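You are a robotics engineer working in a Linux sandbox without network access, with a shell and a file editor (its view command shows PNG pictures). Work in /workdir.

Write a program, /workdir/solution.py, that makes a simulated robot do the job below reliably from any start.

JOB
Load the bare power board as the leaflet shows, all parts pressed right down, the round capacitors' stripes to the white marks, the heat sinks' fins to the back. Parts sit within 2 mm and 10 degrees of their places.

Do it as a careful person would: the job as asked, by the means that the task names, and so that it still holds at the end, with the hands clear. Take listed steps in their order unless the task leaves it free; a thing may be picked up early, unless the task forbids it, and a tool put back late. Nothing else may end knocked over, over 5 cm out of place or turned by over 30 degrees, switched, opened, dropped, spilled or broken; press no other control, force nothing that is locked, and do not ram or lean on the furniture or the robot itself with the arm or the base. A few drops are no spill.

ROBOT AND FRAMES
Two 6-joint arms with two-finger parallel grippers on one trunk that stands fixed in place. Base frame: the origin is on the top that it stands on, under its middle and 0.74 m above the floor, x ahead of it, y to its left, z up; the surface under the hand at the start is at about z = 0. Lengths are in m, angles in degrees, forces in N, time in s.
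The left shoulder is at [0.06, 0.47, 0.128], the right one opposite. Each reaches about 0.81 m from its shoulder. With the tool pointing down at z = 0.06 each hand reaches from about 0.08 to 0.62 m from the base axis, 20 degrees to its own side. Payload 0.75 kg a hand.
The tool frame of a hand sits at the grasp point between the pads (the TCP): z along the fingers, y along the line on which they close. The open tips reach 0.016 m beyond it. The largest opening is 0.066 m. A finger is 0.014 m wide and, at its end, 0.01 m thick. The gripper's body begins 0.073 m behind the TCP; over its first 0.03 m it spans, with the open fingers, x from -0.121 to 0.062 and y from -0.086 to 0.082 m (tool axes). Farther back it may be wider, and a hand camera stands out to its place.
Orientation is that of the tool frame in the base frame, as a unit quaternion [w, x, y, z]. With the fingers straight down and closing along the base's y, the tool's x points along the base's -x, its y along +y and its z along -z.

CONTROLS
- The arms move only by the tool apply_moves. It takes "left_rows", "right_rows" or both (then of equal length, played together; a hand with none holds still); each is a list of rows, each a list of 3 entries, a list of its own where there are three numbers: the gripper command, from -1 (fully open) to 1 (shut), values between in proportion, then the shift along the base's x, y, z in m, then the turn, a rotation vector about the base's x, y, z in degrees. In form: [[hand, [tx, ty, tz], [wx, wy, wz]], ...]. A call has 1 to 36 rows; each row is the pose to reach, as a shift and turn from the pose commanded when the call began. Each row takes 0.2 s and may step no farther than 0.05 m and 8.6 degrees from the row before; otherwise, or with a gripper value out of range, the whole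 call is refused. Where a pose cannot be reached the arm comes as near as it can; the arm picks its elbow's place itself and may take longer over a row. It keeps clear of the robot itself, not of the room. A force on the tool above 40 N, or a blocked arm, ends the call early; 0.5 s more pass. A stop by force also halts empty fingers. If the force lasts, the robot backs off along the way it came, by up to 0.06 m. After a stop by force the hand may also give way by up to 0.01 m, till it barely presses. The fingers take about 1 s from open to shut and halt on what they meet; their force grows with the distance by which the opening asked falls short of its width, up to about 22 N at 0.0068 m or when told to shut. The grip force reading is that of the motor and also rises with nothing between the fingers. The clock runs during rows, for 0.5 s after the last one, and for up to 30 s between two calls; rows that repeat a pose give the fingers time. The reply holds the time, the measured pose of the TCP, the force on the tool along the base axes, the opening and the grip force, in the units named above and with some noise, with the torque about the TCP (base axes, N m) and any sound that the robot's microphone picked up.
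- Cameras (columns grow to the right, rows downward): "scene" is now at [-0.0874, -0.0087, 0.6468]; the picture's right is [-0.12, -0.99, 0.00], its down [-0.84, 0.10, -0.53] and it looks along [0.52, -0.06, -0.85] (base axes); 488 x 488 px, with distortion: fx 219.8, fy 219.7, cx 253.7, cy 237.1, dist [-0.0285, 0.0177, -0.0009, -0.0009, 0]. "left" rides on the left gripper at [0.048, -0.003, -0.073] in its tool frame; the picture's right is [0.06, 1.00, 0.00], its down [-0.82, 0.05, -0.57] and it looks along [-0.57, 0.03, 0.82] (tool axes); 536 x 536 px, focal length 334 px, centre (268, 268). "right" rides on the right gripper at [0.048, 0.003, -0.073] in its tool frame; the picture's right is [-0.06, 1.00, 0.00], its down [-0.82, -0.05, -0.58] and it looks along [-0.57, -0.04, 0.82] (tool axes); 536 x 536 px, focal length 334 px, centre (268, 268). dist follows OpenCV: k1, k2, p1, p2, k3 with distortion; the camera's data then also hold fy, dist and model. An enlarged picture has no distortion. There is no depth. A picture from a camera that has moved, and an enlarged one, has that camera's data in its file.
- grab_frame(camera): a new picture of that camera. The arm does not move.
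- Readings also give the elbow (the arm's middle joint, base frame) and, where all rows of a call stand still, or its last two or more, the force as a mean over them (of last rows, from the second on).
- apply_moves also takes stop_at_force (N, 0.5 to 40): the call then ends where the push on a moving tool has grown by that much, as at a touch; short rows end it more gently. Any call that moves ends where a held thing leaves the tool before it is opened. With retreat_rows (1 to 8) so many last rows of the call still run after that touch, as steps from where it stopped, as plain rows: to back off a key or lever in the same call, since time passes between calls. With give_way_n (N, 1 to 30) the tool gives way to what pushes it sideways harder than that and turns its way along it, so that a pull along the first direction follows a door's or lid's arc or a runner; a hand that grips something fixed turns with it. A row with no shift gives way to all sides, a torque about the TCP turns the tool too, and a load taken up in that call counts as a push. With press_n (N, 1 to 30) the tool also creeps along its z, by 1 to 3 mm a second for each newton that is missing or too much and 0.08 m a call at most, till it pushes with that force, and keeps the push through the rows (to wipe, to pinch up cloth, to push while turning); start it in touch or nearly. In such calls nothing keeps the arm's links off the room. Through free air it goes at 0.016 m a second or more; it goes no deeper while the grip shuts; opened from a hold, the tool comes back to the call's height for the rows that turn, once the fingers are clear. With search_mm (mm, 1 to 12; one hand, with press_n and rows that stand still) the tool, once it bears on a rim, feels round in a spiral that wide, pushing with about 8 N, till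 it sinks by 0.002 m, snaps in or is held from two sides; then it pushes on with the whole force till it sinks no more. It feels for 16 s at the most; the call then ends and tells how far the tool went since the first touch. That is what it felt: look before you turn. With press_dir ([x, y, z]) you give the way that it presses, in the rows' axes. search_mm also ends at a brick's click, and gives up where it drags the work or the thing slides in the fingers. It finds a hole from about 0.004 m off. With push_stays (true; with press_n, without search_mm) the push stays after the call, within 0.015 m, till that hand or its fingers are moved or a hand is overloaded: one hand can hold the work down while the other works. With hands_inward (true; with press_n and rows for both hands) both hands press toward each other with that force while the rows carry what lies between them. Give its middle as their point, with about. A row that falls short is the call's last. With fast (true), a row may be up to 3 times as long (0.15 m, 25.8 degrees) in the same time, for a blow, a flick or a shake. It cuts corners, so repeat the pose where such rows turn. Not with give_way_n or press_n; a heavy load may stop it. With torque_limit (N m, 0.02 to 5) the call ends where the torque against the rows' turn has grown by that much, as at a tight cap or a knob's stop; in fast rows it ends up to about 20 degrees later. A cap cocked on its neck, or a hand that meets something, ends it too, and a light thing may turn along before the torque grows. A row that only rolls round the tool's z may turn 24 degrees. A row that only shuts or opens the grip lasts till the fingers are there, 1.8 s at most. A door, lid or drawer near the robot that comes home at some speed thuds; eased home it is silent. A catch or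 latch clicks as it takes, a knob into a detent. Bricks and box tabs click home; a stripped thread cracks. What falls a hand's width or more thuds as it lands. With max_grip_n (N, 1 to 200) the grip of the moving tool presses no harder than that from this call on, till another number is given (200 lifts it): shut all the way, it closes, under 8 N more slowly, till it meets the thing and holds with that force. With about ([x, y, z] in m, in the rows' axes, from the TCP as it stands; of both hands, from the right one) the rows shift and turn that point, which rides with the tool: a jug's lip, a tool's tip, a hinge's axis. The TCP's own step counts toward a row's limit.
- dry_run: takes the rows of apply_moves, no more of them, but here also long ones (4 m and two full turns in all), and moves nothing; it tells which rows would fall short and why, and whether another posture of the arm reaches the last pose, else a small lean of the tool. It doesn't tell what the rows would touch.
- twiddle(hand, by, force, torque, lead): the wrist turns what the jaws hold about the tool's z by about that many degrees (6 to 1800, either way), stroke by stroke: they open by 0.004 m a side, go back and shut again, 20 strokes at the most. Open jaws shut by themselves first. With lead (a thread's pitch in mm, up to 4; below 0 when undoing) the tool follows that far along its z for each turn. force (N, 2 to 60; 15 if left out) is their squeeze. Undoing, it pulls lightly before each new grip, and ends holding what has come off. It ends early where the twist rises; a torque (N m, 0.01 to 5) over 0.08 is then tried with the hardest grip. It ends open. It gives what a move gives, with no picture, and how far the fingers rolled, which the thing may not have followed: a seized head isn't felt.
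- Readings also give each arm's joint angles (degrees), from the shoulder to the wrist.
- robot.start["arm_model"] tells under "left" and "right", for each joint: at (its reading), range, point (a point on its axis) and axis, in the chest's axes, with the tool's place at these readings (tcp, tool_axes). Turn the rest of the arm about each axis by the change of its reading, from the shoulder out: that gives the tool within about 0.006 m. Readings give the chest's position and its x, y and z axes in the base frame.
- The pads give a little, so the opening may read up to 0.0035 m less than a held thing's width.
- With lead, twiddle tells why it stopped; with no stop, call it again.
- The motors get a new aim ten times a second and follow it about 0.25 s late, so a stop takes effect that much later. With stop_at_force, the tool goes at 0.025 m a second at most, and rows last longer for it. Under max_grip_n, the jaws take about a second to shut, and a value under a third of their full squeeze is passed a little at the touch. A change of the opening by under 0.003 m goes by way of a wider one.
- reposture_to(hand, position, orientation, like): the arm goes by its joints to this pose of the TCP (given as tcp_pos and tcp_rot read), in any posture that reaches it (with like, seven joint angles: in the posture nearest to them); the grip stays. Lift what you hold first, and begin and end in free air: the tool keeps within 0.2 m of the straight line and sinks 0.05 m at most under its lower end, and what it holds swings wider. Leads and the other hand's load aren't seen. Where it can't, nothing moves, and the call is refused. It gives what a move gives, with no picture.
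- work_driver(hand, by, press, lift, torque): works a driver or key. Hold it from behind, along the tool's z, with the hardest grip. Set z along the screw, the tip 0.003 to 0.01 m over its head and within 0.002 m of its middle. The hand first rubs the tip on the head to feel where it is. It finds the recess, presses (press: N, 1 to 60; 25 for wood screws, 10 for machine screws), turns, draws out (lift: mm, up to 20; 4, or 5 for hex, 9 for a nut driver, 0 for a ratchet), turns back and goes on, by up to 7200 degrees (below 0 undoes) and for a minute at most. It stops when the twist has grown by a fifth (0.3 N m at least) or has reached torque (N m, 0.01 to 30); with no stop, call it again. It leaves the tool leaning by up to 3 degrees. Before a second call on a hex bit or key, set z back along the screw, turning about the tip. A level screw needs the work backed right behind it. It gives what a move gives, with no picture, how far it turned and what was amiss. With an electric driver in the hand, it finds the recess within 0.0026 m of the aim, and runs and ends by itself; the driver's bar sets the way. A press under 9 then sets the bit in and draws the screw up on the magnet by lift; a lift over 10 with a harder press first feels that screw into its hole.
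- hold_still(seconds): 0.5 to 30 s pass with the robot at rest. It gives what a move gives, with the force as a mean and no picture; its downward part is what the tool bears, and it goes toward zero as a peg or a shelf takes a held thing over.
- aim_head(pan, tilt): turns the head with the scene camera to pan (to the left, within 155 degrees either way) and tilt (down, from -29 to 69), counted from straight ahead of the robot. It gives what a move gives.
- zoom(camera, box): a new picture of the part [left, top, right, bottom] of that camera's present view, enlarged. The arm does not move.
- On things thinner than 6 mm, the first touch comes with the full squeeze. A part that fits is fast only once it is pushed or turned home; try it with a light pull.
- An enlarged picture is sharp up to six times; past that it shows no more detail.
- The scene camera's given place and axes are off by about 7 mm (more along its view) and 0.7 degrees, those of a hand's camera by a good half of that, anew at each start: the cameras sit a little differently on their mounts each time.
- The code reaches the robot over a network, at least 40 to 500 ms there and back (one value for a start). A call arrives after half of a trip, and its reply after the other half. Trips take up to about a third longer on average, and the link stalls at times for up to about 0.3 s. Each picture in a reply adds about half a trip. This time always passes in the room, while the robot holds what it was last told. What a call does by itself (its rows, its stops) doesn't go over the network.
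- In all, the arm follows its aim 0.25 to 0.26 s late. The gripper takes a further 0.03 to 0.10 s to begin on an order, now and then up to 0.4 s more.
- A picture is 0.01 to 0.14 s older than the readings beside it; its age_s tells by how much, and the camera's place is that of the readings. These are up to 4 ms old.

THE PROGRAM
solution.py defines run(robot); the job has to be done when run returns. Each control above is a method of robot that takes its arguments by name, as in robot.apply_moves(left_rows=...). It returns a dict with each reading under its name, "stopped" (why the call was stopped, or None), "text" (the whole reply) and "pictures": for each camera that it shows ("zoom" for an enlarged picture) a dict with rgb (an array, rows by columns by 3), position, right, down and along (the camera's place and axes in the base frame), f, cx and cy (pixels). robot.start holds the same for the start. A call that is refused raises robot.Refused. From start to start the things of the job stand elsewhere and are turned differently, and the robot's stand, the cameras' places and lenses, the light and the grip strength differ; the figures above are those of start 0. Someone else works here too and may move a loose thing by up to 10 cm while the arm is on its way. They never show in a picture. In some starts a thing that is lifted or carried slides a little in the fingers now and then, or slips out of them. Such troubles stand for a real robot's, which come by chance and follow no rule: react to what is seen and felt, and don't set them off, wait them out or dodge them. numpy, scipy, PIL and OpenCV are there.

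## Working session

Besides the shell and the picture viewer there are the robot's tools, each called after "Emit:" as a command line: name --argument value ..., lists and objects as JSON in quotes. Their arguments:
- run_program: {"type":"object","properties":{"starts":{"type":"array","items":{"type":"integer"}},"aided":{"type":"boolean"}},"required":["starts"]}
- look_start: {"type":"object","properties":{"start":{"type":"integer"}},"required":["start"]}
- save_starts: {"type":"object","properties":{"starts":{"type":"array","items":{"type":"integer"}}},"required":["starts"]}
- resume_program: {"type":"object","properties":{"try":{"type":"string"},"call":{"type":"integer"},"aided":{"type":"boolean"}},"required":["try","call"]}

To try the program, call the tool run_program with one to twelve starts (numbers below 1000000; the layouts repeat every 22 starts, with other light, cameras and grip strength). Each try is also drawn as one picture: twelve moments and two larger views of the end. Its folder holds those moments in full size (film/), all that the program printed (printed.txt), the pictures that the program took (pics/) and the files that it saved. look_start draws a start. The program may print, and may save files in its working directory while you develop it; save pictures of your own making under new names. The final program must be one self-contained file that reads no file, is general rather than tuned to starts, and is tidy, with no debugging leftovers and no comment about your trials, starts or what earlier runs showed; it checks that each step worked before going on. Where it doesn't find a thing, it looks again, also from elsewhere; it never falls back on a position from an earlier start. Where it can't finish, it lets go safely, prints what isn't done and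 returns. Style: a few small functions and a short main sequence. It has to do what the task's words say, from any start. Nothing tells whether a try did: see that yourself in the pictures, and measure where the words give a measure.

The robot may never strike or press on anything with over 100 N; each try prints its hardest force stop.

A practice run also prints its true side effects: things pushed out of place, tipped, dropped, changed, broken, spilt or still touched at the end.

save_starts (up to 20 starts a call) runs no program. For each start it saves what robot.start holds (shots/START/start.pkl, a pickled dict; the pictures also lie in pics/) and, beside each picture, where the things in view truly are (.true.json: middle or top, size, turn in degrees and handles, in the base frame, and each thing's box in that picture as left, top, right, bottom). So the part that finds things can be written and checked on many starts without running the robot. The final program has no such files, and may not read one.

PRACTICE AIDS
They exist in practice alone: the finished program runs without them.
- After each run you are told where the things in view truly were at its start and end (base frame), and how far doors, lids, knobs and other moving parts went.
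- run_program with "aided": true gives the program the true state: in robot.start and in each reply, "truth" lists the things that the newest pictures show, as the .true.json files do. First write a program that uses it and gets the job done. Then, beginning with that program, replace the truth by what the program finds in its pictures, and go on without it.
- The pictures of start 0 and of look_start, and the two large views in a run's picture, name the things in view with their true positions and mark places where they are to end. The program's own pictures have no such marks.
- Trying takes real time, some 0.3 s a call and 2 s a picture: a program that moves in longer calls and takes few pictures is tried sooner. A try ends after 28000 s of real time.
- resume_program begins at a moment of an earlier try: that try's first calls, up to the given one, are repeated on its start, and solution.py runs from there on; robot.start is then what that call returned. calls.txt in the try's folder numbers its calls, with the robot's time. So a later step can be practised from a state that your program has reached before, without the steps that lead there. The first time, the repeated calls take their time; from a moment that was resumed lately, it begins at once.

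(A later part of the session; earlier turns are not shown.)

```bash
cd /workdir; cat src/60_skills.py src/70_seat.py src/90_main.py
```

```text
# ---------------------------------------------------------------- handling a part

def close_view(rig, bench, arm, part, unlike=None):
    """An enlarged picture of a part from a free line of sight, well apart from another one if given."""
    solids = bench.solids(part)
    corners = apply(part.pose, part.shape.hull.corners)
    corners = corners[corners[:, 2] > part.middle[2]]
    sights = [s for s in downward_sights(48) if unlike is None or s @ unlike < np.cos(38 * DEG)]
    hidden = np.array([blocked(corners, part.middle - 150 * s, solids, 2).mean() for s in sights])
    try:
        visit(rig, arm, part.middle, (130, 175), np.array(sights)[hidden <= np.median(hidden)], bench.no_go)
    except DeadEnd:
        visit(rig, arm, part.middle, (150, 200, 260), sights, bench.no_go)
    view = rig.look(arm, part.middle, 2 * part.shape.radius + 36)
    view.screens += [p.solid for p in bench.seated] + [s.at(bench.board) for s in RAILS]
    return view


def examine(rig, bench, part):
    """Measures a loose part's pose from two sides; if it is not there, it is struck from the record."""
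    arm, shape = nearest_arm(rig, part.middle), part.shape
    views = [close_view(rig, bench, arm, part)]
    fit = locate(shape, views, part.middle, 14, [part.pose])
    note("first", part, fit, views)
    if convincing(fit):
        part.pose = fit.pose
        line = unit(part.middle - views[0].eye)
        views.append(close_view(rig, bench, arm, part, line))
        fit = locate(shape, views, part.middle, 8, [shift(along * line) @ part.pose for along in (-6, -3, 0, 3, 6)])
        note("examine", part, fit, views)
    if not convincing(fit):
        bench.forget(part)
        return False
    part.pose, part.score = fit.pose, fit.score
    if part.name == "fuse":
        part.pose = part.pose @ levelling(part)
    bench.loose = [other for other in bench.loose if norm(other.middle - part.middle) > 7] + [part]
    return True


def seen_again(rig, arm, part):
    """The fit of a part that is already known well, as this arm's camera sees it now."""
    view = rig.look(arm, part.middle, 2 * part.shape.radius + 20)
    turns = [turn(angle * DEG * Z, part.middle) for angle in (0, -6, 6)]
    fit = follow_up(part.shape, part.pose, view, turns, facing(unit(part.middle - view.eye)).T[:2], trust(1.5, 1.5))
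    note("again", part, fit, [view])
    return fit


def inspect(rig, arm, all_ways=False):
    """Measures how the load lies between the fingers; with all_ways, also which way round it is."""
    load, shape = arm.load, arm.load.shape
    view = rig.look(arm, arm.carried.middle, 2 * shape.radius + 18).moved(inv(arm.tool()))
    turns = [turn(angle * DEG * Y, PAD) for angle in (0, -7, 7, -14, 14, -22, 22, -32, 32)]
    fit = follow_up(shape, load.pose, view, turns, np.array([X, Z]), trust((4, 10, 4), (3, 0.7, 3)))
    note("inspect", load, fit, [view])
    if all_ways or not convincing(fit):
        other = best_way_round(shape, fit, [view]) if convincing(fit) else locate(shape, [view], load.middle, 10)
        if other.score > fit.score + 10:
            note("other way", load, other, [view])
            fit = other
    if not convincing(fit):
        raise DeadEnd(f"the {load.name} is not seen between the fingers")
    load.pose = by_stripe(shape, fit, [view]).pose


def reach(rig, arm, part, hold, slack):
    """Slides the fingers round a part, which part() gives as it lies just then."""
    def goal():
        return part().pose @ hold.poses[0]

    depth = TIP[2] - apply(inv(hold.poses[0]), part().shape.corners)[:, 2].min()
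    arm.opening = min(hold.spans[0] + 2 * slack, WIDEST)
    rig.settle(arm, goal() @ shift(-(depth + 4) * Z), 1.5, 3)
    rig.settle(arm, goal(), 1.2, 3)
    note("reached", arm.miss(goal()) @ goal()[:3, :3], arm.force)
    if norm(arm.miss(goal())) > 3:
        raise Trouble(f"the fingers did not get round the {part().name}")


def pinch(rig, arm, part, hold):
    """Shuts the fingers on a part and takes it as the load, squared up between them."""
    rig.grip(arm, 0)
    slip = inv(arm.tool()) @ part.pose @ hold.poses[0]
    note("pinch", part.name, arm.width, hold.widths[0], slip)
    if not max(hold.widths[0] - 5, 1.2) < arm.width < hold.spans[0] + 2:
        raise Trouble(f"the fingers missed the {part.name}")
    slip = shift((apply(slip, PAD) - PAD) * (1, 0, 1)) @ turn(rotvec(slip) * Y, PAD)
    arm.load = Part(part.name, slip @ inv(hold.poses[0]))


def let_go(rig, arm, slack):
    opening = present_hold(arm).spans[0] + 2 * slack
    arm.load = None
    rig.grip(arm, opening)
    rig.step(arm, arm.tool() @ shift(-STANDOFF * Z))


def pick(rig, bench, part, arm, hold):
    slack = picking_costs(bench, arm, hold, part)[1][0]
    arm.opening = WIDEST
    bring(rig, arm, arm.solve(part.pose @ hold.poses[0] @ shift(-STANDOFF * Z)), bench.no_go)
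    fit = seen_again(rig, arm, part)
    if not convincing(fit):
        raise Trouble(f"the {part.name} has moved")
    part.pose = fit.pose
    reach(rig, arm, lambda: part, hold, slack)
    pinch(rig, arm, part, hold)
    bench.loose.remove(part)
    rig.step(arm, shift(STANDOFF * Z) @ arm.tool())
    inspect(rig, arm, all_ways=True)


def hand_over(rig, bench, giver, hold, meeting):
    taker, planned = rig.other(giver), giver.load.pose
    taker.opening = min(hold.spans[0] + 24, WIDEST)
    travel(rig, dict(zip((giver, taker), meeting)), bench.no_go)
    rig.grip(giver, 0)
    inspect(rig, giver)
    slid = apply(giver.load.pose, giver.load.shape.corners) - apply(planned, giver.load.shape.corners)
    if norm(slid, axis=1).max() > 3 and not len(passable(hold, present_hold(giver), 1)):
        raise Trouble(f"the {giver.load.name} has slid in the fingers")
    fit = seen_again(rig, taker, giver.carried)
    if not convincing(fit):
        raise Trouble(f"the {giver.load.name} is not seen from the other hand")
    offered = Part(giver.load.name, inv(giver.tool()) @ fit.pose)
    reach(rig, taker, lambda: Part(offered.name, giver.tool() @ offered.pose), hold, HANDOVER_SLACK)
    pinch(rig, taker, Part(offered.name, giver.tool() @ offered.pose), hold)
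    let_go(rig, giver, 3)
    inspect(rig, taker, all_ways=True)


def set_down(rig, bench, arm):
    """Lays the load on a free piece of foam, in the hand's handiest attitude."""
    load = arm.load
    spots = np.concatenate([grid(foam.corners.mean(0), 30, 3, FOAM_TOP).reshape(-1, 3) for foam in bench.foams])
    room = clearance(spots, [part.solid for part in bench.loose] + bench.holder + KEEP_OUT, 70)
    options = []
    for (spot, free), heading in product(zip(spots, room), np.arange(8) * np.pi / 4):
        T = pose(spin(2, heading) @ DOWNWARD) @ load.pose
        T = shift(spot - apply(T, load.shape.middle)) @ laid_flat(load.shape, T)
        lowest = np.r_[apply(T, load.shape.corners), apply(T @ inv(load.pose), hand_points(arm.gap))][:, 2].min()
        T = shift((FOAM_TOP + 1 - lowest) * Z) @ T @ inv(load.pose)
        q = arm.solve(np.array([T, shift(STANDOFF * Z) @ T]))
        options.append((strain(q).max() + effort(arm, q[0]) / 5 - free / 10, T))
    T = min(options, key=lambda option: option[0])[1]
    bring(rig, arm, arm.solve(shift(STANDOFF * Z) @ T), bench.no_go)
    rig.step(arm, T)
    bench.loose.append(arm.carried)
    let_go(rig, arm, 5)
# ---------------------------------------------------------------- seating a part

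ENTRY = {"fuse": 4.5, "fuse cover": 9.0}
HOME_FORCE = 22


def check_board(rig, bench, arm):
    """Refits the board's pose as this arm's camera sees it now."""
    view = rig.look(arm)
    view.screens += [part.solid for part in bench.seated + ([arm.carried] if arm.load else [])]
    fit = fit_print(bench.board, view, (2.5, 2, 1.5, 1, 1), trust((0.1, 0.1, 0.3), (1, 1, 0.4)))
    note("print", fit.score, fit.share, inv(bench.board) @ fit.pose)
    if fit.score > 20:
        bench.board = board_pose(*fit.pose[:2, 3], heading_of(fit.pose))


def off_seat(bench, slot, T):
    """For a part at this pose, how far its foot is beside its seat and how far above it at the most."""
    shape = SHAPES[slot.name]
    foot = np.array([X, -X, Y / 2, -Y / 2]) * shape.half * (0.8, slot.name != "fuse", 0)
    offsets = min((apply(inv(bench.seat(slot)) @ T @ twin, foot) - foot for twin in twins(shape)), key=norm)
    if slot.name != "fuse" and T[2, 2] < 0.9:
        return NEVER, NEVER
    return norm(offsets[:, :2], axis=1).max(), offsets[:, 2].max()


def seating_pose(bench, arm, slot):
    """The handiest pose of the tool at which its load is seated."""
    costs = seating_costs(bench, arm, present_hold(arm), slot)[:, 0]
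    if costs.min() >= NEVER:
        raise Trouble(f"the {slot.name} lies badly in the fingers")
    return bench.seat(slot) @ twins(arm.load.shape)[costs.argmin()] @ inv(arm.load.pose)


def line_up(rig, bench, arm, slot):
    """Brings the load over its slot and looks at both; gives the tool's pose at which it is seated."""
    goal = seating_pose(bench, arm, slot)
    bring(rig, arm, arm.solve(shift(48 * Z) @ goal), bench.no_go)
    check_board(rig, bench, arm)
    inspect(rig, arm, all_ways=True)
    planned, goal = goal, seating_pose(bench, arm, slot)
    if norm(rotvec(goal @ inv(planned))) > 20 * DEG:
        bring(rig, arm, arm.solve(shift(48 * Z) @ goal), bench.no_go)
    return goal


def go_in(rig, bench, arm, slot, goal):
    """Lowers the load, feels round if it stands on something and presses it home; tells whether it is in."""
    def height():
        return off_seat(bench, slot, arm.carried.pose)[1]

    entry = ENTRY.get(slot.name, PIN)
    rig.step(arm, shift((entry + 5) * Z) @ goal)
    rig.settle(arm, shift((entry + 1.5) * Z) @ goal, (0.7, 0.7, 1.5), 5)
    note("above", arm, slot, bench)
    rig.step(arm, shift((entry - 3) * Z) @ goal)
    note("down", arm, slot, bench)
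    if height() > 2.4:
        rig.step(arm, shift((entry - 3) * Z) @ goal, -5 * Z)
        note("pushed", arm, slot, bench)
    if height() > entry - 2.4:
        rig.press(arm, 16, search_mm=4)
        note("felt", arm, slot, bench)
    if height() < entry - 2:
        rig.press(arm, HOME_FORCE)
        note("home", arm, slot, bench)
    inspect(rig, arm)
    note("seen", arm, slot, bench)
    aside, above = off_seat(bench, slot, arm.carried.pose)
    return aside < 3 and above < max(entry - 2.6, 2.4)


def insert(rig, bench, arm, slot):
    for _ in range(3):
        if go_in(rig, bench, arm, slot, line_up(rig, bench, arm, slot)):
            bench.filled.append(slot)
            return let_go(rig, arm, 2.5)
        rig.step(arm, shift(40 * Z) @ arm.tool())
    raise DeadEnd(f"the {slot.name} does not go in")


def press_home(rig, bench, part):
    """Presses on the top of a part with shut fingers."""
    top = apply(laid_flat(part.shape, part.pose), part.shape.corners)[:, 2].max()
    turns = np.array([spin(2, a) @ spin(0, b * DEG) @ spin(1, c * DEG) @ DOWNWARD
                      for a, b, c in product((-np.pi / 2, np.pi / 2), (-15, 0, 15), (-15, 0, 15))])
    holds = Holds(pose(turns) @ shift(-TIP), *np.zeros((3, len(turns))))
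    over = pose(bench.board[:3, :3], (*part.pose[:2, 3], top + 3))
    costs = np.array([placing_costs(arm, holds, over, bench.solids(part), 0, STANDOFF) for arm in rig.arms])
    which, k = divmod(costs.argmin(), len(turns))
    arm, goal = rig.arms[which], over @ holds.poses[k]
    arm.opening = 0
    bring(rig, arm, arm.solve(shift(STANDOFF * Z) @ goal), bench.no_go)
    rig.settle(arm, goal, 1, 4)
    rig.press(arm, HOME_FORCE + 4)
    note("top press", arm.miss(goal), arm.force)
    rig.step(arm, shift(STANDOFF * Z) @ arm.tool())


def plainly_seated(rig, bench, slot):
    """Whether one look from the hand that has just let go shows the part right down in its slot."""
    part = Part(slot.name, bench.seat(slot))
    arm = min(rig.arms, key=lambda arm: norm(arm.tool()[:3, 3] - part.middle))
    view = rig.look(arm, part.middle, 2 * part.shape.radius + 30)
    view.screens += [other.solid for other in bench.seated if norm(other.middle - part.middle) > 5]
    starts = [shift(height * Z) @ part.pose for height in (0, 1.5, 3, 4.5)]
    fit = best_fit(part.shape, starts, [view], stiffness=trust((2, 2, 2), (0.3, 0.3, 1.5)))
    note("seated", part, fit, [view])
    aside, above = off_seat(bench, slot, fit.pose)
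    return convincing(fit) and aside < 2 and above < 1.2 and abs(stripe_angle(part.shape, fit.pose, view)) < 40 * DEG


def confirm(rig, bench, slot):
    """Makes sure that a part is right down in its slot; if it is not in at all, it counts as loose again."""
    if plainly_seated(rig, bench, slot):
        return
    part = Part(slot.name, bench.seat(slot))
    bench.filled.remove(slot)
    bench.loose.append(part)
    for presses in range(3):
        if not examine(rig, bench, part):
            raise Trouble(f"the {slot.name} has not stayed in its place")
        aside, above = off_seat(bench, slot, part.pose)
        note("off seat", aside, above)
        if aside > 2.5 or above < 1.2 or presses == 2:
            break
        press_home(rig, bench, part)
    if aside > 2.5 or above > 1.8:
        raise Trouble(f"the {slot.name} is not seated")
    bench.loose.remove(part)
    bench.filled.append(slot)
# ---------------------------------------------------------------- the job

TRIES = 10


def candidates(rig, bench, name):
    """The known parts of a name, the plainest first; then, or if one has gone astray, what a search turns up."""
    def known():
        return sorted((part for part in bench.loose if part.name == name), key=score_of, reverse=True)

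    if name not in bench.astray:
        yield from known()
    near = bench.astray.pop(name, bench.board[:3, 3])
    for hues in [hues_of(name), set()] if hues_of(name) else [set()]:
        yield from Search(rig, bench, [name], True, hues).parts(near)
    yield from known()
    bench.mistakes = []


def make_room(rig, bench, part):
    """Lays a part that cannot be used as it lies on the foam, or else one of its neighbours."""
    for other in sorted(bench.loose, key=lambda other: norm(other.middle - part.middle)):
        if other is part or norm(other.middle - part.middle) < 70 and examine(rig, bench, other):
            _, arm, hold = plan_pick(rig, bench, other)
            if arm:
                pick(rig, bench, other, arm, hold)
                return set_down(rig, bench, arm)
    raise Trouble(f"there is no room to grasp the {part.name}")


def fetch(rig, bench, ways):
    """Finds a part for the slot and picks it up; gives the arm that holds it."""
    name = ways.slot.name
    part = next((part for part in candidates(rig, bench, name) if examine(rig, bench, part)), None)
    if part is None:
        raise Trouble(f"no {name} was found")
    cost, arm, hold = plan_pick(rig, bench, part, ways)
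    if arm is None:
        make_room(rig, bench, part)
        raise Trouble(f"room had to be made for the {name}")
    note("pick", name, cost, arm.name, part.pose[2, :3], hold.poses[0][:3, 1], hold.poses[0][:3, 2], apply(hold.poses[0], PAD))
    pick(rig, bench, part, arm, hold)
    return arm


def fill(rig, bench, slot, failures):
    """Gets a part into a slot, passing it between the hands until one can seat it."""
    ways = Ways(rig, bench, slot, failures)
    arm = next((arm for arm in rig.arms if arm.load), None) or fetch(rig, bench, ways)
    for _ in range(3):
        plan = plan_handover(rig, bench, arm, ways)
        if plan is None:
            break
        note("pass", plan[0].costs[0], plan[0].poses[0][:3, 1], plan[0].poses[0][:3, 2], apply(plan[0].poses[0], PAD))
        hand_over(rig, bench, arm, *plan)
        arm = rig.other(arm)
    insert(rig, bench, arm, slot)


def free_hands(rig, bench, keep=None):
    """Gets the hands clear of things and lays down what they hold, except for a part of the given name."""
    for arm in sorted(rig.arms, key=lambda arm: arm.load is not None):
        if not arm.load and arm.opening == 0:
            rig.grip(arm, arm.width + 8)
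        if arm.room(arm.q, bench.no_go + rig.other(arm).solids(), 11) < 10:
            with suppress(DeadEnd):
                rig.step(arm, shift(STANDOFF * Z) @ arm.tool() if arm.load else arm.tool() @ shift(-STANDOFF * Z))
    for arm in rig.arms:
        if arm.load and arm.load.name != keep:
            set_down(rig, bench, arm)


def load_slot(rig, bench, slot):
    """Tries until a part is seen to be seated in the slot; tells whether it is."""
    keep = slot.name
    for failures in range(TRIES):
        note("checkpoint", rig, bench)
        try:
            if failures:
                free_hands(rig, bench, keep)
            if slot not in bench.filled:
                fill(rig, bench, slot, failures)
            confirm(rig, bench, slot)
            return True
        except Trouble as trouble:
            print(f"{trouble}; trying again")
            keep = None if isinstance(trouble, DeadEnd) or failures % 3 == 2 else slot.name
            if isinstance(trouble, Lost):
                bench.astray[trouble.part.name] = trouble.part.middle
    return False


def prepare(rig):
    """Calibrates the arms and looks the bench over; gives what was learnt, or None."""
    for _ in range(3):
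        try:
            bench = Bench(calibrate(rig))
            measure_furniture(rig, bench)
            list(Search(rig, bench, list(SHAPES), False).parts(bench.board[:3, 3]))
            return bench
        except Trouble as trouble:
            print(f"{trouble}; trying again")
    return None


def withdraw(rig, bench):
    for _ in range(3):
        with suppress(Trouble):
            free_hands(rig, bench)
            return travel(rig, {arm: resting(arm) for arm in rig.arms}, bench.no_go)


def run(robot):
    rig, to_do = Rig(robot), list(SLOTS)
    bench = prepare(rig)
    if bench:
        while to_do and load_slot(rig, bench, to_do[0]):
            to_do.pop(0)
        withdraw(rig, bench)
    print("not loaded: " + ", ".join(slot.name for slot in to_do) if to_do else "all parts are seated")
```

```bash
cd /workdir; cat src/45_survey.py src/50_plan.py; cat dev/harness.py dev/lib.py dev/build.py
```

```text
# ---------------------------------------------------------------- finding the loose parts

GROUND = 12.0
MAP_STEP, MAP_HALF = 1.5, 180


def standing_out(flat):
    """How much each pixel differs from what runs on for longer than any part in some direction."""
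    log = (np.log(cv2.medianBlur(flat, 3) + np.float32(25)) * 100 - 320).clip(0, 255).astype(np.uint8)
    opened, closed = np.zeros_like(log), np.full_like(log, 255)
    for angle in np.arange(16) * np.pi / 16:
        end = np.round(25 * spin(2, angle)[:2, 0]).astype(int)
        line = cv2.line(np.zeros((51, 51), np.uint8), tuple(25 - end), tuple(25 + end), 1)
        opened = np.maximum(opened, cv2.morphologyEx(log, cv2.MORPH_OPEN, line))
        closed = np.minimum(closed, cv2.morphologyEx(log, cv2.MORPH_CLOSE, line))
    return np.maximum(log - opened.astype(np.float32), closed - log.astype(np.float32)).max(-1) / 100


def grid(centre, step, half, height):
    ticks = np.arange(-half, half + 1) * step
    return np.stack([*np.meshgrid(ticks + centre[0], ticks + centre[1]), np.full((len(ticks),) * 2, height)], -1)


def spots_in(view, centre, hues):
    """Places about a centre where something small stands out and has the given hues, the clearest first."""
    def flat(image):
        return view.flattened(image, shift((*centre[:2], GROUND)), MAP_STEP, MAP_HALF)

    marks = soft((standing_out(flat(view.rgb)) - 0.2) / 0.08)
    for hue in hues:
        marks *= 2.5 * flat(likeness(view.hsv, hue))
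    marks = cv2.GaussianBlur(marks, (0, 0), 4)
    peaks = (marks == cv2.dilate(marks, np.ones((13, 13)))) & (marks > 0.2)
    return grid(centre, MAP_STEP, MAP_HALF, GROUND)[peaks][np.argsort(-marks[peaks])]


def nearest_arm(rig, point):
    return min(rig.arms, key=lambda arm: norm(point - arm.shoulder[:3, 3]))


def measure_furniture(rig, bench):
    """Finds the mat by its two pink foams, and the leaflet by the pictures in its bottom row."""
    centre, match = bench.board[:3, 3], 0
    for side in (-1, 1):
        target = centre + side * 300 * Y
        arm = nearest_arm(rig, target)
        visit(rig, arm, target, (330, 290), downward_sights(25), bench.no_go)
        view, points = rig.look(arm), grid(target, 1, 220, FOAM_TOP)
        pink = likeness(sample(view.hsv, view.project(points)), "foam") - 0.4
        shown = np.array([view.shows(row) for row in points])
        match = match + cv2.blur(pink * shown, (250, 240))[130:-130, 130:-130]
    middle = centre[:2] + cv2.minMaxLoc(match)[3] - 90
    arm = nearest_arm(rig, centre - 60 * Y)
    sights = [s for s in downward_sights(50) if s[0] > 0.4]
    visit(rig, arm, np.r_[middle + (190, -40), 40], (300, 260), sights, bench.no_go)
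    view = rig.look(arm)
    points = np.array([(178 + 0.45 * up, y, 0.89 * up) for y in range(-240, 140) for up in range(25, 70, 5)]) + (*middle, 0)
    saturation = sample(view.hsv, view.project(points))[:, 1]
    shown = view.shows(points)
    profile = ((saturation - saturation[shown].mean()) * shown).reshape(380, -1).sum(1)
    pictures = np.repeat((-1.5, 0, 1, 0, -1.5, 0, 1), (31, 7, 94, 7, 54, 9, 95))
    bench.furnish(middle, np.correlate(profile, pictures).argmax() - 35)
    note("furniture", middle, np.correlate(profile, pictures).argmax() - 35)


def hues_of(name):
    return set(SHAPES[name].colours) & set(HUES)


def identify(view, spot, names):
    """The likeliest of the named parts at a spot; the grey ones are tried if no coloured one is plain."""
    hsv = view.flattened(view.hsv, pose(facing(unit(spot - view.eye)), spot), 1, 22)
    coloured = [name for name in names for hue in hues_of(name) if 15 < likeness(hsv, hue).sum() < 1300]
    fits = {name: spot_fit(SHAPES[name], [view], spot, 14, 8) for name in coloured}
    if not any(fit.score > PLAIN and fit.share > 0.6 for fit in fits.values()):
        fits |= {name: spot_fit(SHAPES[name], [view], spot, 14, 8) for name in names if not hues_of(name)}
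    if not fits:
        return None
    name = max(fits, key=lambda name: fits[name].score)
    fit = best_way_round(SHAPES[name], fits[name], [view])
    note("spot", Part(name, fit.pose), fit, [view])
    return Part(name, fit.pose, fit.score) if fit.score > 5 and fit.share > 0.42 else None


def in_full_view(view, points, margin):
    """Whether a view shows the points with their surroundings, and from near enough."""
    around = [view.shows(points + margin * move) for move in (0 * Z, X, -X, Y, -Y)]
    return np.all(around, 0) & (norm(points - view.eye, axis=1) < 430)


class Search:
    """A look over the bench for parts of some names: on and about the mat, or farther and on the board too."""

    def __init__(self, rig, bench, names, wide, hues=frozenset()):
        self.rig, self.bench, self.names, self.wide, self.hues = rig, bench, names, wide, hues
        self.tried = []

    def possible(self, points):
        """Whether parts could lie at these points."""
        bench, margin = self.bench, 190 if self.wide else 85
        free = clearance(points + 20 * Z, [*FIXTURES, bench.leaflet] + ([] if self.wide else bench.holder)) > 4
        return free & (abs(points - bench.mat[:3, 3])[:, :2] < MAT.corners.max(0)[:2] + margin).all(1)

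    def new_spots(self, view, centre):
        """Spots that have not been looked into and that nothing known accounts for."""
        bench = self.bench
        for spot in spots_in(view, centre, self.hues):
            raised = view.on_level(view.project(spot), BOARD_TOP + 7)
            on_board = (abs(apply(inv(bench.board), raised)[:2]) < (125, 90)).all()
            known = [s.at(bench.board) for s in CLIPS] if on_board else bench.holder
            known += [part.solid for part in bench.loose + bench.seated
                      if part.score > PLAIN and self.hues <= hues_of(part.name)]
            spot = raised if on_board else spot
            if (self.wide or not on_board) and all(norm(spot - other) > 14 for other in self.tried) \
                    and self.possible(spot[None])[0] and in_full_view(view, spot[None], 25)[0] \
                    and not blocked(spot[None] - 2 * Z, view.eye, known, -2.5)[0]:
                self.tried.append(spot)
                yield spot

    def look_into(self, arm, spot):
        """Records the part at a spot, slid along the line of sight until it rests on something; gives it if new."""
        bench, view = self.bench, self.rig.look(arm, spot, 90)
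        part = identify(view, spot, self.names)
        if not part or sum(norm(part.middle - place) < 15 for place in bench.mistakes) > 1:
            return None
        for _ in range(3):
            gap = np.clip(hovering(part, bench.furniture), -6, 6)
            part.pose = shift(unit(part.middle - view.eye) * gap) @ part.pose
        same = [other for other in bench.loose if other.name == part.name and norm(part.middle - other.middle) < 14]
        bench.loose = [other for other in bench.loose if other not in same] + [max([part, *same], key=score_of)]
        return None if same else part

    def parts(self, near):
        """New parts, sought outward from a place: a plain one at once, doubtful ones when their view is done."""
        rig, bench = self.rig, self.bench
        unseen = grid(bench.mat[:2, 3], 35, 19, GROUND).reshape(-1, 3)
        unseen = unseen[self.possible(unseen) & (unseen[:, 0] > 20)]
        unseen[clearance(unseen, bench.holder) < 3, 2] = BOARD_TOP + 12
        while len(unseen):
            unseen = unseen[np.argsort(norm(unseen - near, axis=1))]
            centre = unseen[norm(unseen - unseen[0], axis=1) < 130].mean(0)
            arm, found = nearest_arm(rig, centre), []
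            try:
                visit(rig, arm, centre, (310, 250), downward_sights(35), bench.no_go)
            except DeadEnd:
                unseen = unseen[norm(unseen - unseen[0], axis=1) > 60]
                continue
            view = rig.look(arm)
            view.screens += [bench.leaflet, *FIXTURES[1:]]
            note("overview", centre, len(unseen))
            for spot in self.new_spots(view, centre):
                found += filter(None, [self.look_into(arm, spot)])
                if len(self.names) == 1 and found and found[-1].score > PLAIN:
                    break
            else:
                unseen = unseen[~in_full_view(view, unseen, 38) & (norm(unseen - unseen[0], axis=1) > 40)]
            yield from sorted(found, key=score_of, reverse=True)
# ---------------------------------------------------------------- choosing how to hold a part

HANDOVER_COST, HANDOVER_SLACK, STANDOFF = 3.0, 4.0, 55.0


class Holds:
    """Tool poses in a part's frame, with the width held, the opening that clears the part, and a cost."""

    def __init__(self, poses, widths, spans, costs):
        self.poses, self.widths, self.spans, self.costs = poses, widths, spans, costs

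    def __getitem__(self, which):
        return Holds(*[column[which] for column in vars(self).values()])

    def __len__(self):
        return len(self.costs)

    def __or__(self, other):
        return Holds(*map(np.concatenate, zip(vars(self).values(), vars(other).values())))

    def dearer(self, costs):
        """The same holds with costs added, the cheapest first and the impossible ones left out."""
        costs = self.costs + costs
        return Holds(self.poses, self.widths, self.spans, costs)[np.argsort(costs)[:np.sum(costs < NEVER)]]


def thickness_map(shape, frame):
    """Cells of the frame's x-z plane that the part covers, and its least and greatest y at each."""
    ticks = np.arange(-int(shape.radius), shape.radius)
    cells = np.array(list(product(ticks, [0], ticks)))
    low, high = np.full(len(cells), 99.0), np.full(len(cells), -99.0)
    for colour in {piece.colour for piece in shape.pieces if not piece.mark} - {"pin"}:
        planes = Solid(np.concatenate([p.corners for p in shape.pieces if p.colour == colour])).planes @ frame
        limits = -(cells @ planes[:, :3].T + planes[:, 3]) / (planes[:, 1] + 1e-9)
        a, b = limits[:, planes[:, 1] < -1e-9].max(1), limits[:, planes[:, 1] > -1e-9].min(1)
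        low, high = np.where(a < b, np.minimum(low, a), low), np.where(a < b, np.maximum(high, b), high)
    return cells[low < high], low[low < high], high[low < high]


@lru_cache(maxsize=2)
def all_holds(shape):
    """Every pinch in which the finger tips lie well on two opposite sides of a part."""
    axis, found = round_axis(shape), []
    for closing in spin(2, np.arange(4) * np.pi / 2) if axis is None else spin(axis, np.arange(12) * np.pi / 6):
        frame = pose(closing, shape.middle)
        cells, low, high = thickness_map(shape, frame)
        for R in spin(1, np.arange(24) * 15 * DEG):
            x, _, z = (cells @ R).T
            tips = np.array(list(product(np.arange(-16, 17, 4), z.min() + np.array([4, 5.5, 7.5, 10, 13, 16, 20]))))
            side, depth = x - tips[:, :1], tips[:, 1:] - z
            under = (depth > -1) & (abs(side) < 6.5 + 0.33 * depth)
            top = np.where(under, high - 0.1 * depth.clip(0), -99).max(1, keepdims=True)
            bottom = np.where(under, low + 0.1 * depth.clip(0), 99).min(1, keepdims=True)
            touching = (high > top - 0.7) & (low < bottom + 0.7)
            cover = (touching * np.exp(-(side / 6) ** 4 - ((depth - 3.5) / 4) ** 4)).sum(1) / 79
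            for (a, b), y1, y0, share in zip(tips, top[:, 0], bottom[:, 0], cover):
                if share > 0.33:
                    y = (y0 + y1) / 2
                    found.append((frame @ pose(R) @ shift((a, y, b) - TIP), y1 - y0,
                                  2 * max(high.max() - y, y - low.min()), 4 * (1 - share) + np.hypot(a, b - 3.5) / 12))
    return Holds(*map(np.array, zip(*found))).dearer(0)


def shuffled(holds, failures):
    """The holds with their costs varied, so that after a failure others are chosen."""
    rng = np.random.default_rng(failures)
    return holds.dearer(min(failures, 3) * 0.5 * (1 + np.sin(holds.poses[:, :3, 1:3].reshape(-1, 6) @ rng.normal(0, 2, 6))))


def hand_outline(holds, slack):
    """Points round each hold's hand in its tool frame, from shut to opened by a slack on each side."""
    shut = hand_points(0)
    side, outer = np.sign(hand_points(2) - shut), abs(shut[:, 1]) > 0.1 * (TIP[2] - shut[:, 2]) + 0.1
    spread = np.where(outer, holds.spans[:, None] / 2 + slack, holds.widths[:, None] / 2)
    return (shut + side * spread[..., None]).astype(np.float32)


def hand_distance(points, holds, slack):
    """The least distance of each set of points, given in the tool's frame, from that hold's hand."""
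    folded = points.copy()
    beyond = abs(points[..., 1]) - holds.widths[:, None] / 2
    folded[..., 1] = beyond - beyond.clip(0, (holds.spans - holds.widths)[:, None] / 2 + slack)
    return np.minimum(clearance(folded, fingers(0)[1:], 6), clearance(points, PALM, 24) / 4).min(1)


def tightness(room, least):
    return np.where(room > least, 3 * np.exp((least - np.maximum(room, least)) / 1.3), NEVER)


def placing_costs(arm, holds, T, solids, slack, retreat):
    """The cost of each hold on a part that stands at T, for reach, lean and room round the hand."""
    tools = T @ holds.poses
    lean = np.arccos(np.clip(-tools[:, 2, 2], -1, 1))
    costs = np.where(lean < 50 * DEG, (lean / (30 * DEG)) ** 2, NEVER)
    k = np.flatnonzero(costs < NEVER)
    q = [arm.solve(U) for U in (tools[k], shift(retreat * Z) @ tools[k], tools[k] @ shift(-retreat * Z))]
    costs[k] += np.max([strain(angles) for angles in q], 0)
    k = np.flatnonzero(costs < NEVER)
    points = apply(tools[k], hand_outline(holds[k], slack))
    room = clearance(points, solids + KEEP_OUT, 12)
    room[:, -len(PALM_POINTS):] = room[:, -len(PALM_POINTS):] / 2 - 2
    costs[k] += tightness(room.min(1, initial=12), 0)
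    return costs


def seating_costs(bench, arm, holds, slot):
    """For each of the part's ways round and each hold, the cost of seating the part with it."""
    off_axis = norm(apply(holds.poses, PAD)[:, :2] - SHAPES[slot.name].middle[:2], axis=1)
    lean = 1 - abs(holds.poses[:, 2, 2]) if slot.name != "fuse" else 0
    return np.array([placing_costs(arm, holds, bench.seat(slot) @ twin, bench.solids(), 2, 40)
                     for twin in twins(SHAPES[slot.name])]) + (off_axis / 5) ** 2 + 8 * lean


def picking_costs(bench, arm, holds, part):
    """For each hold the cost of picking the part up with it, and the slack that the fingers get."""
    solids, slacks = bench.solids(part), np.array([5, 3.5, 2])
    T = shift(-np.clip(hovering(part, solids), -2.5, 2.5) * Z) @ part.pose
    costs = np.array([placing_costs(arm, holds, T, solids, slack, STANDOFF) + 2 / (slack - 1) for slack in slacks])
    return costs.min(0), slacks[costs.argmin(0)]


def passable(holds, partners, enough):
    """The holds that can pass a part to or from one of the partners, with the whole cost."""
    best = np.full(len(holds), NEVER)
    facing_each = holds.poses[:, :3, 2] @ partners.poses[:, :3, 2].T
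    first, second = np.nonzero(facing_each < 0.55)
    costs = HANDOVER_COST + partners.costs[second] + 1.5 * (facing_each[first, second] + 0.1) ** 2
    order = np.argsort(holds.costs[first] + costs)[:90000]
    for k in np.array_split(order, len(order) // 1500 + 1):
        k = k[costs[k] < best[first[k]] - 0.3]
        a, b = holds[first[k]], partners[second[k]]
        between = (inv(a.poses) @ b.poses).astype(np.float32)
        room = hand_distance(apply(between, hand_outline(b, HANDOVER_SLACK)), a, HANDOVER_SLACK)
        free = room > 1.3
        back = apply(inv(between[free]).astype(np.float32), hand_outline(a[free], HANDOVER_SLACK))
        room[free] = np.minimum(room[free], hand_distance(back, b[free], HANDOVER_SLACK))
        np.minimum.at(best, first[k], costs[k] + 2 * tightness(room, 1.3))
        if np.sum(best < NEVER) >= enough and len(k) and (holds.costs + best).min() < (a.costs + costs[k]).max() + 0.5:
            break
    return holds.dearer(best)


class Ways:
    """The holds from which each arm can get a part into its slot, at once or through the other hand."""

    def __init__(self, rig, bench, slot, failures=0):
        self.rig, self.bench, self.slot = rig, bench, slot
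        self.holds = shuffled(all_holds(SHAPES[slot.name]), failures)
        self.seating = {arm: self.direct(arm, self.holds) for arm in rig.arms}

    def direct(self, arm, holds):
        return holds.dearer(seating_costs(self.bench, arm, holds, self.slot).min(0))

    @lru_cache(maxsize=2)
    def between(self, arm):
        return passable(self.holds[:2500], self.seating[self.rig.other(arm)][:200], 200)

    def onward(self, arm, holds, limit=NEVER):
        """The holds with the cost of all that is still to come; ways dearer than a limit are not sought."""
        other, ways = self.rig.other(arm), self.direct(arm, holds)
        for count, seating in ((1, self.seating[other]), (2, self.seating[arm])):
            if len(seating) and len(holds):
                least = holds.costs[0] + seating.costs[0] + count * HANDOVER_COST + (count - 1) * self.holds.costs[0]
                if least + 1 < ways.costs.min(initial=limit):
                    ways = ways | passable(holds[:600], seating[:400] if count == 1 else self.between(other), 1)
        return ways.dearer(0)


def levelling(part):
    """For a round part, the turn about its axis after which some of its holds close level."""
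    axis, up = round_axis(part.shape), part.pose[2, :3]
    if axis is None:
        return np.eye(4)
    return turn(np.arctan2(up[(axis + 2) % 3], up[(axis + 1) % 3]) * np.eye(3)[axis], part.shape.middle)


def plan_pick(rig, bench, part, ways=None):
    """The best arm and hold for picking a part up, with a view to seating it if ways are given."""
    holds, best = (ways.holds if ways else all_holds(part.shape))[:], (NEVER, None, None)
    holds.poses = levelling(part) @ holds.poses
    for arm in sorted(rig.arms, key=lambda arm: norm(part.middle - arm.shoulder[:3, 3])):
        picks = holds.dearer(picking_costs(bench, arm, holds, part)[0])
        picks = ways.onward(arm, picks, best[0]) if ways else picks
        if len(picks) and picks.costs[0] < best[0]:
            best = picks.costs[0], arm, picks[:1]
    return best


def present_hold(arm):
    tool, body = inv(arm.load.pose), apply(arm.load.pose, arm.load.shape.corners)
    span = 2 * abs(body[:, 1]).max()
    return Holds(tool[None], np.array([min(arm.width + 2, span)]), np.array([span]), np.zeros(1))


def plan_meeting(rig, bench, giver, hold):
    """Joint angles at which the giver offers its load so that the other hand can take it with a hold."""
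    taker, solids = rig.other(giver), bench.no_go
    turns = np.array([facing(z) @ spin(2, roll) for z in directions(260) if z[2] < 0.3 for roll in np.arange(18) * np.pi / 9])
    places = np.array(list(product((260, 340), np.arange(-240, 241, 80), (125, 165, 215, 275))), float)
    over_foam = clearance(places * (1, 1, 0), bench.foams) < -14
    taking, found = giver.load.pose @ hold.poses[0], []
    for place, soft_landing in zip(places, over_foam):
        tools = pose(turns, place) @ shift(-TIP)
        a, b = giver.solve(tools), taker.solve(tools @ taking)
        costs = strain(a) + strain(b) + place[2] / 120 - 0.7 * soft_landing + effort(giver, a) / 15
        found += [(costs[k], tools[k]) for k in np.argsort(costs)[:12] if costs[k] < NEVER]
    for _, T in sorted(found, key=lambda pair: pair[0]):
        back = np.array([np.eye(4), shift(-STANDOFF * Z)])
        a, b = giver.solve(T @ back), taker.solve(T @ taking @ back)
        if min(leeway(a).min(), leeway(b).min()) > 0 and taker.room(b, solids, 16).min() > 15 \
                and giver.room(a, solids + taker.solids(b[0])[:2], 16).min() > 15:
            return a[0], b[1]
    return None


def plan_handover(rig, bench, giver, ways):
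    """The other hand's hold and the arms' meeting, or None if the giver had better seat its load itself."""
    held, taker = present_hold(giver), rig.other(giver)
    own = ways.direct(giver, held).costs.min(initial=NEVER)
    if own < HANDOVER_COST + 2:
        return None
    holds = passable(ways.seating[taker], held, 20)
    if holds.costs.min(initial=NEVER) > 2 * HANDOVER_COST + 3:
        holds = (holds | passable(ways.between(taker), held, 20)).dearer(0)
    for k in np.flatnonzero(holds.costs < own)[:8]:
        meeting = plan_meeting(rig, bench, giver, holds[[k]])
        if meeting:
            return holds[[k]], meeting
    if own >= NEVER:
        raise DeadEnd(f"the {giver.load.name} cannot be passed on")
    return None
# ---- dev harness
import pickle, time as _time, os, traceback, re, sys
np.set_printoptions(precision=2, suppress=True, linewidth=170)
class Proxy:
    def __init__(s, robot): s._r=robot; s.n=0; s.t=robot.start.get("time",0); s.last=None; s.Refused=robot.Refused; s.start=robot.start
    def __getattr__(s, name):
        f=getattr(s._r,name)
        def g(**k):
            if os.path.exists('/workdir/STOP') or os.path.exists('STOP'): raise SystemExit('stopped by hand')
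            r=f(**k); s.n+=1; s.t=r.get("time",s.t); s.last=r; return r
        return g
def arm_state(a):
    d=dict(a.__dict__); d['load']=None if a.load is None else (a.load.name,a.load.pose); return d
def restore_rig(robot, states):
    rig=Rig.__new__(Rig); rig.robot=robot; rig.heard=''; rig.arms=[]
    for d in states:
        a=Arm.__new__(Arm); a.__dict__.update(d); rig.arms.append(a)
        if a.load: a.load=Part(*a.load)
    return rig
def pk(v): return (v.rgb, v.focal, v.centre, v.camera, [(s.corners, s.planes) for s in v.screens])
ROBOT=[None]; COUNT=[0]
def overlay(view,items,text=''):
    im=view.rgb[...,::-1].copy()
    for shape,T in items:
        p,t,w=shown_edges(shape,T,view)
        for q,ww in zip(view.project(apply(T,p)),w):
            cv2.circle(im,(int(q[0]*16),int(q[1]*16)),16,(0,255,0) if ww>0.45 else (255,0,255),-1,cv2.LINE_AA,4)
    cv2.putText(im,text,(5,22),0,0.7,(0,0,255),2)
    return im
def fmt(x):
    if isinstance(x,np.ndarray) and x.shape==(4,4): return fmt(x[:3,3])+fmt(rotvec(x)/DEG)
    if isinstance(x,np.ndarray): return '('+' '.join('%.1f'%v for v in x.ravel())+')'
    return '%.2f'%x if isinstance(x,(float,np.floating)) else str(x)
def note(kind,*a):
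    r=ROBOT[0]; head='%d %.0f %s'%(r.n,r.t,kind) if r else kind
    if kind=='reply':
        r_=a[0]; t=[l for l in r_['text'].split('\n') if l and not re.match(r'(left|right)[_ ](tcp|cont|wrist|grip|joint|elbow|mean)|chest|head pan|time:',l)]
        if t or r_['stopped']: print(head,r_['stopped'],t,flush=True)
    elif len(a)==3 and isinstance(a[0],Arm):
        arm,slot,b=a; T=inv(b.seat(slot))@arm.carried.pose; T=min((T@w for w in twins(arm.load.shape)),key=lambda T:norm(rotvec(T)))
        print(head,fmt(T),'off %.1f %.1f'%off_seat(b,slot,arm.carried.pose),'F',fmt(arm.force),'w %.1f'%arm.width,flush=True)
    elif kind=='checkpoint':
        rig,b=a; d=dict(board=b.board,mat=b.mat,lshift=b.leaflet.corners[:,1].mean()-b.mat[1,3],filled=[SLOTS.index(s) for s in b.filled],loose=[(p.name,p.pose,p.score) for p in b.loose],mistakes=b.mistakes,astray=b.astray)
        os.makedirs('ck',exist_ok=True); pickle.dump((d,[arm_state(x) for x in rig.arms]),open('ck/%d.pkl'%r.n,'wb')); print(head,'==== filled',len(b.filled),'loose',len(b.loose),'cpu %.0f'%_time.process_time(),flush=True)
    elif len(a)==3 and isinstance(a[1],Fit):
        part,fit,views=a; d=fit.pose@inv(part.pose)
        print(head,part.name,'%.0f %.2f'%fit[:2],'at',fmt(apply(fit.pose,part.shape.middle)),'moved',fmt(apply(d,part.middle)-part.middle),fmt(rotvec(d)/DEG),flush=True)
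        os.makedirs('dbg',exist_ok=True)
        for k,v in enumerate(views):
            COUNT[0]+=1; name='dbg/%04d_%s'%(COUNT[0],kind)
            cv2.imwrite(name+'.jpg',overlay(v,[(part.shape,fit.pose)],'%d %s %.0f %.2f'%(r.n if r else 0,kind,*fit[:2])))
            pickle.dump((getattr(part,'name',''),part.pose,fit.pose,(cv2.imencode('.jpg',v.rgb,[1,97])[1],)+pk(v)[1:]),open(name+'.pkl','wb'))
    else: print(head,*map(fmt,a),flush=True)
def start_from(robot,path):
    robot=ROBOT[0]=Proxy(robot); board,st=pickle.load(open(path,'rb')); rig=restore_rig(robot,st)
    for a in rig.arms: a.checks=np.full(6,4.)
    return rig,Bench(board)
def bench_from(d):
    b=Bench(d['board']); b.furnish(d['mat'][:2,3],d['lshift']); b.filled=[SLOTS[i] for i in d['filled']]; b.loose=[Part(*p) for p in d['loose']]; b.mistakes=d['mistakes']; b.astray=d.get('astray',{}); return b
def resume_from(robot,run,n):
    robot=ROBOT[0]=Proxy(robot); robot.n=n; d,st=pickle.load(open(glob.glob(f'/workdir/runs/{run}*/ck/{n}.pkl')[0],'rb'))
    return restore_rig(robot,st),bench_from(d)
import glob
START=int(os.getcwd().split('start')[-1]) if 'start' in os.getcwd() else None
if 'run' in globals():
    _run=run
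    def run(robot):
        sys.stdout=open('log.txt','w',buffering=1); ROBOT[0]=Proxy(robot)
        try: _run(ROBOT[0])
        except Exception: traceback.print_exc(file=sys.stdout); raise
import glob,os
os.environ.setdefault('OPENBLAS_NUM_THREADS','1')
for _f in sorted(glob.glob('/workdir/src/*.py')):
    exec(compile(open(_f).read(),_f,'exec'),globals())
import pickle,time,sys,json
np.set_printoptions(precision=2,suppress=True,linewidth=170)
from mont import mont
def draw(view,items,text=''):
    im=view.rgb[...,::-1].copy()
    for shape,T in items:
        p,t,w=shown_edges(shape,T,view)
        for q,ww in zip(view.project(apply(T,p)),w):
            cv2.circle(im,(int(q[0]*16),int(q[1]*16)),16,(0,255,0) if ww>0.45 else (255,0,255),-1,cv2.LINE_AA,4)
    cv2.putText(im,text,(5,22),0,0.7,(0,0,255),2)
    return im
def rawview(p):
    return View(p['rgb'],p['f'],(p['cx']-.5,p['cy']-.5),pose(cv2.Rodrigues(cv2.Rodrigues(np.stack([p['right'],p['down'],p['along']],1))[0])[0],p['position']*1e3))
def unpack(t): return View(t[0],t[1],t[2],t[3],[Solid(*s) for s in t[4]])
def truth(s):
    T=[]
    for f in glob.glob(f'/workdir/shots/{s%22}/pics/*.true.json'):
        d=json.load(open(f)); d=d if isinstance(d,list) else d.get('things',d)
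        for t in d:
            if not any(u['name']==t['name'] and u['centre']==t['centre'] for u in T): T.append(t)
    return [dict(t,name=t['name'].replace('ceramic ',''),c=np.array(t['centre'])*1e3) for t in T]
def load_dbg(f):
    name,T0,T1,t=pickle.load(open(f,'rb'))
    v=unpack((cv2.imdecode(t[0],1),)+tuple(t[1:])); return name,T0,T1,v
def frames_of(run,rig,lo=2,hi=26):
    fs=[f for f in sorted(glob.glob(f'/workdir/runs/{run}/pics/*.json')) if 'zoom' not in f and 'scene' not in f][lo:hi]
    V=[]
    for f in fs:
        j=json.load(open(f)); arm=rig.arms['right' in f]
        given=camera_pose({k:np.array(v) for k,v in j.items()})
        q=arm.nominal_angles(given@inv(arm.given_mount))
        V.append(View(cv2.imread(f[:-4]+'png')[...,::-1].copy(),j['f'],(267.5,267.5),arm.tool(q)@arm.mount,[s.at(arm.tool(q)) for s in fingers(66)]))
    return V
def state_of(run,ck=None):
    ck=ck or min(int(os.path.basename(f)[:-4]) for f in glob.glob(f'/workdir/runs/{run}/ck/*.pkl'))
    d,st=pickle.load(open(f'/workdir/runs/{run}/ck/{ck}.pkl','rb'))
    class R: start={}; Refused=None
    return restore_rig(R,st),bench_from(d)
_r=globals().pop('run',None); exec(open('/workdir/dev/harness.py').read()); run=_r
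def wire(im,view,solid,col=(0,255,0)):
    from scipy.spatial import ConvexHull
    h=ConvexHull(solid.corners)
    for f,nb in enumerate(h.neighbors):
        for c,o in enumerate(nb):
            if o>f and h.equations[f,:3]@h.equations[o,:3]<.999:
                a,b=view.project(solid.corners[np.delete(h.simplices[f],c)]); cv2.line(im,tuple((a*16).astype(int)),tuple((b*16).astype(int)),col,1,cv2.LINE_AA,4)
import glob,sys,re
fs=sorted(glob.glob('/workdir/src/*.py'))
txt='\n\n'.join(open(f).read() for f in fs)
if len(sys.argv)==1: txt=re.sub(r'(?m)^ *note\(.*\n','',txt)
for extra in sys.argv[1:]: txt+='\n\n'+open(extra).read()
compile(txt,'solution.py','exec')
open('/workdir/solution.py','w').write(txt); print(len(txt.splitlines()),'lines')
```

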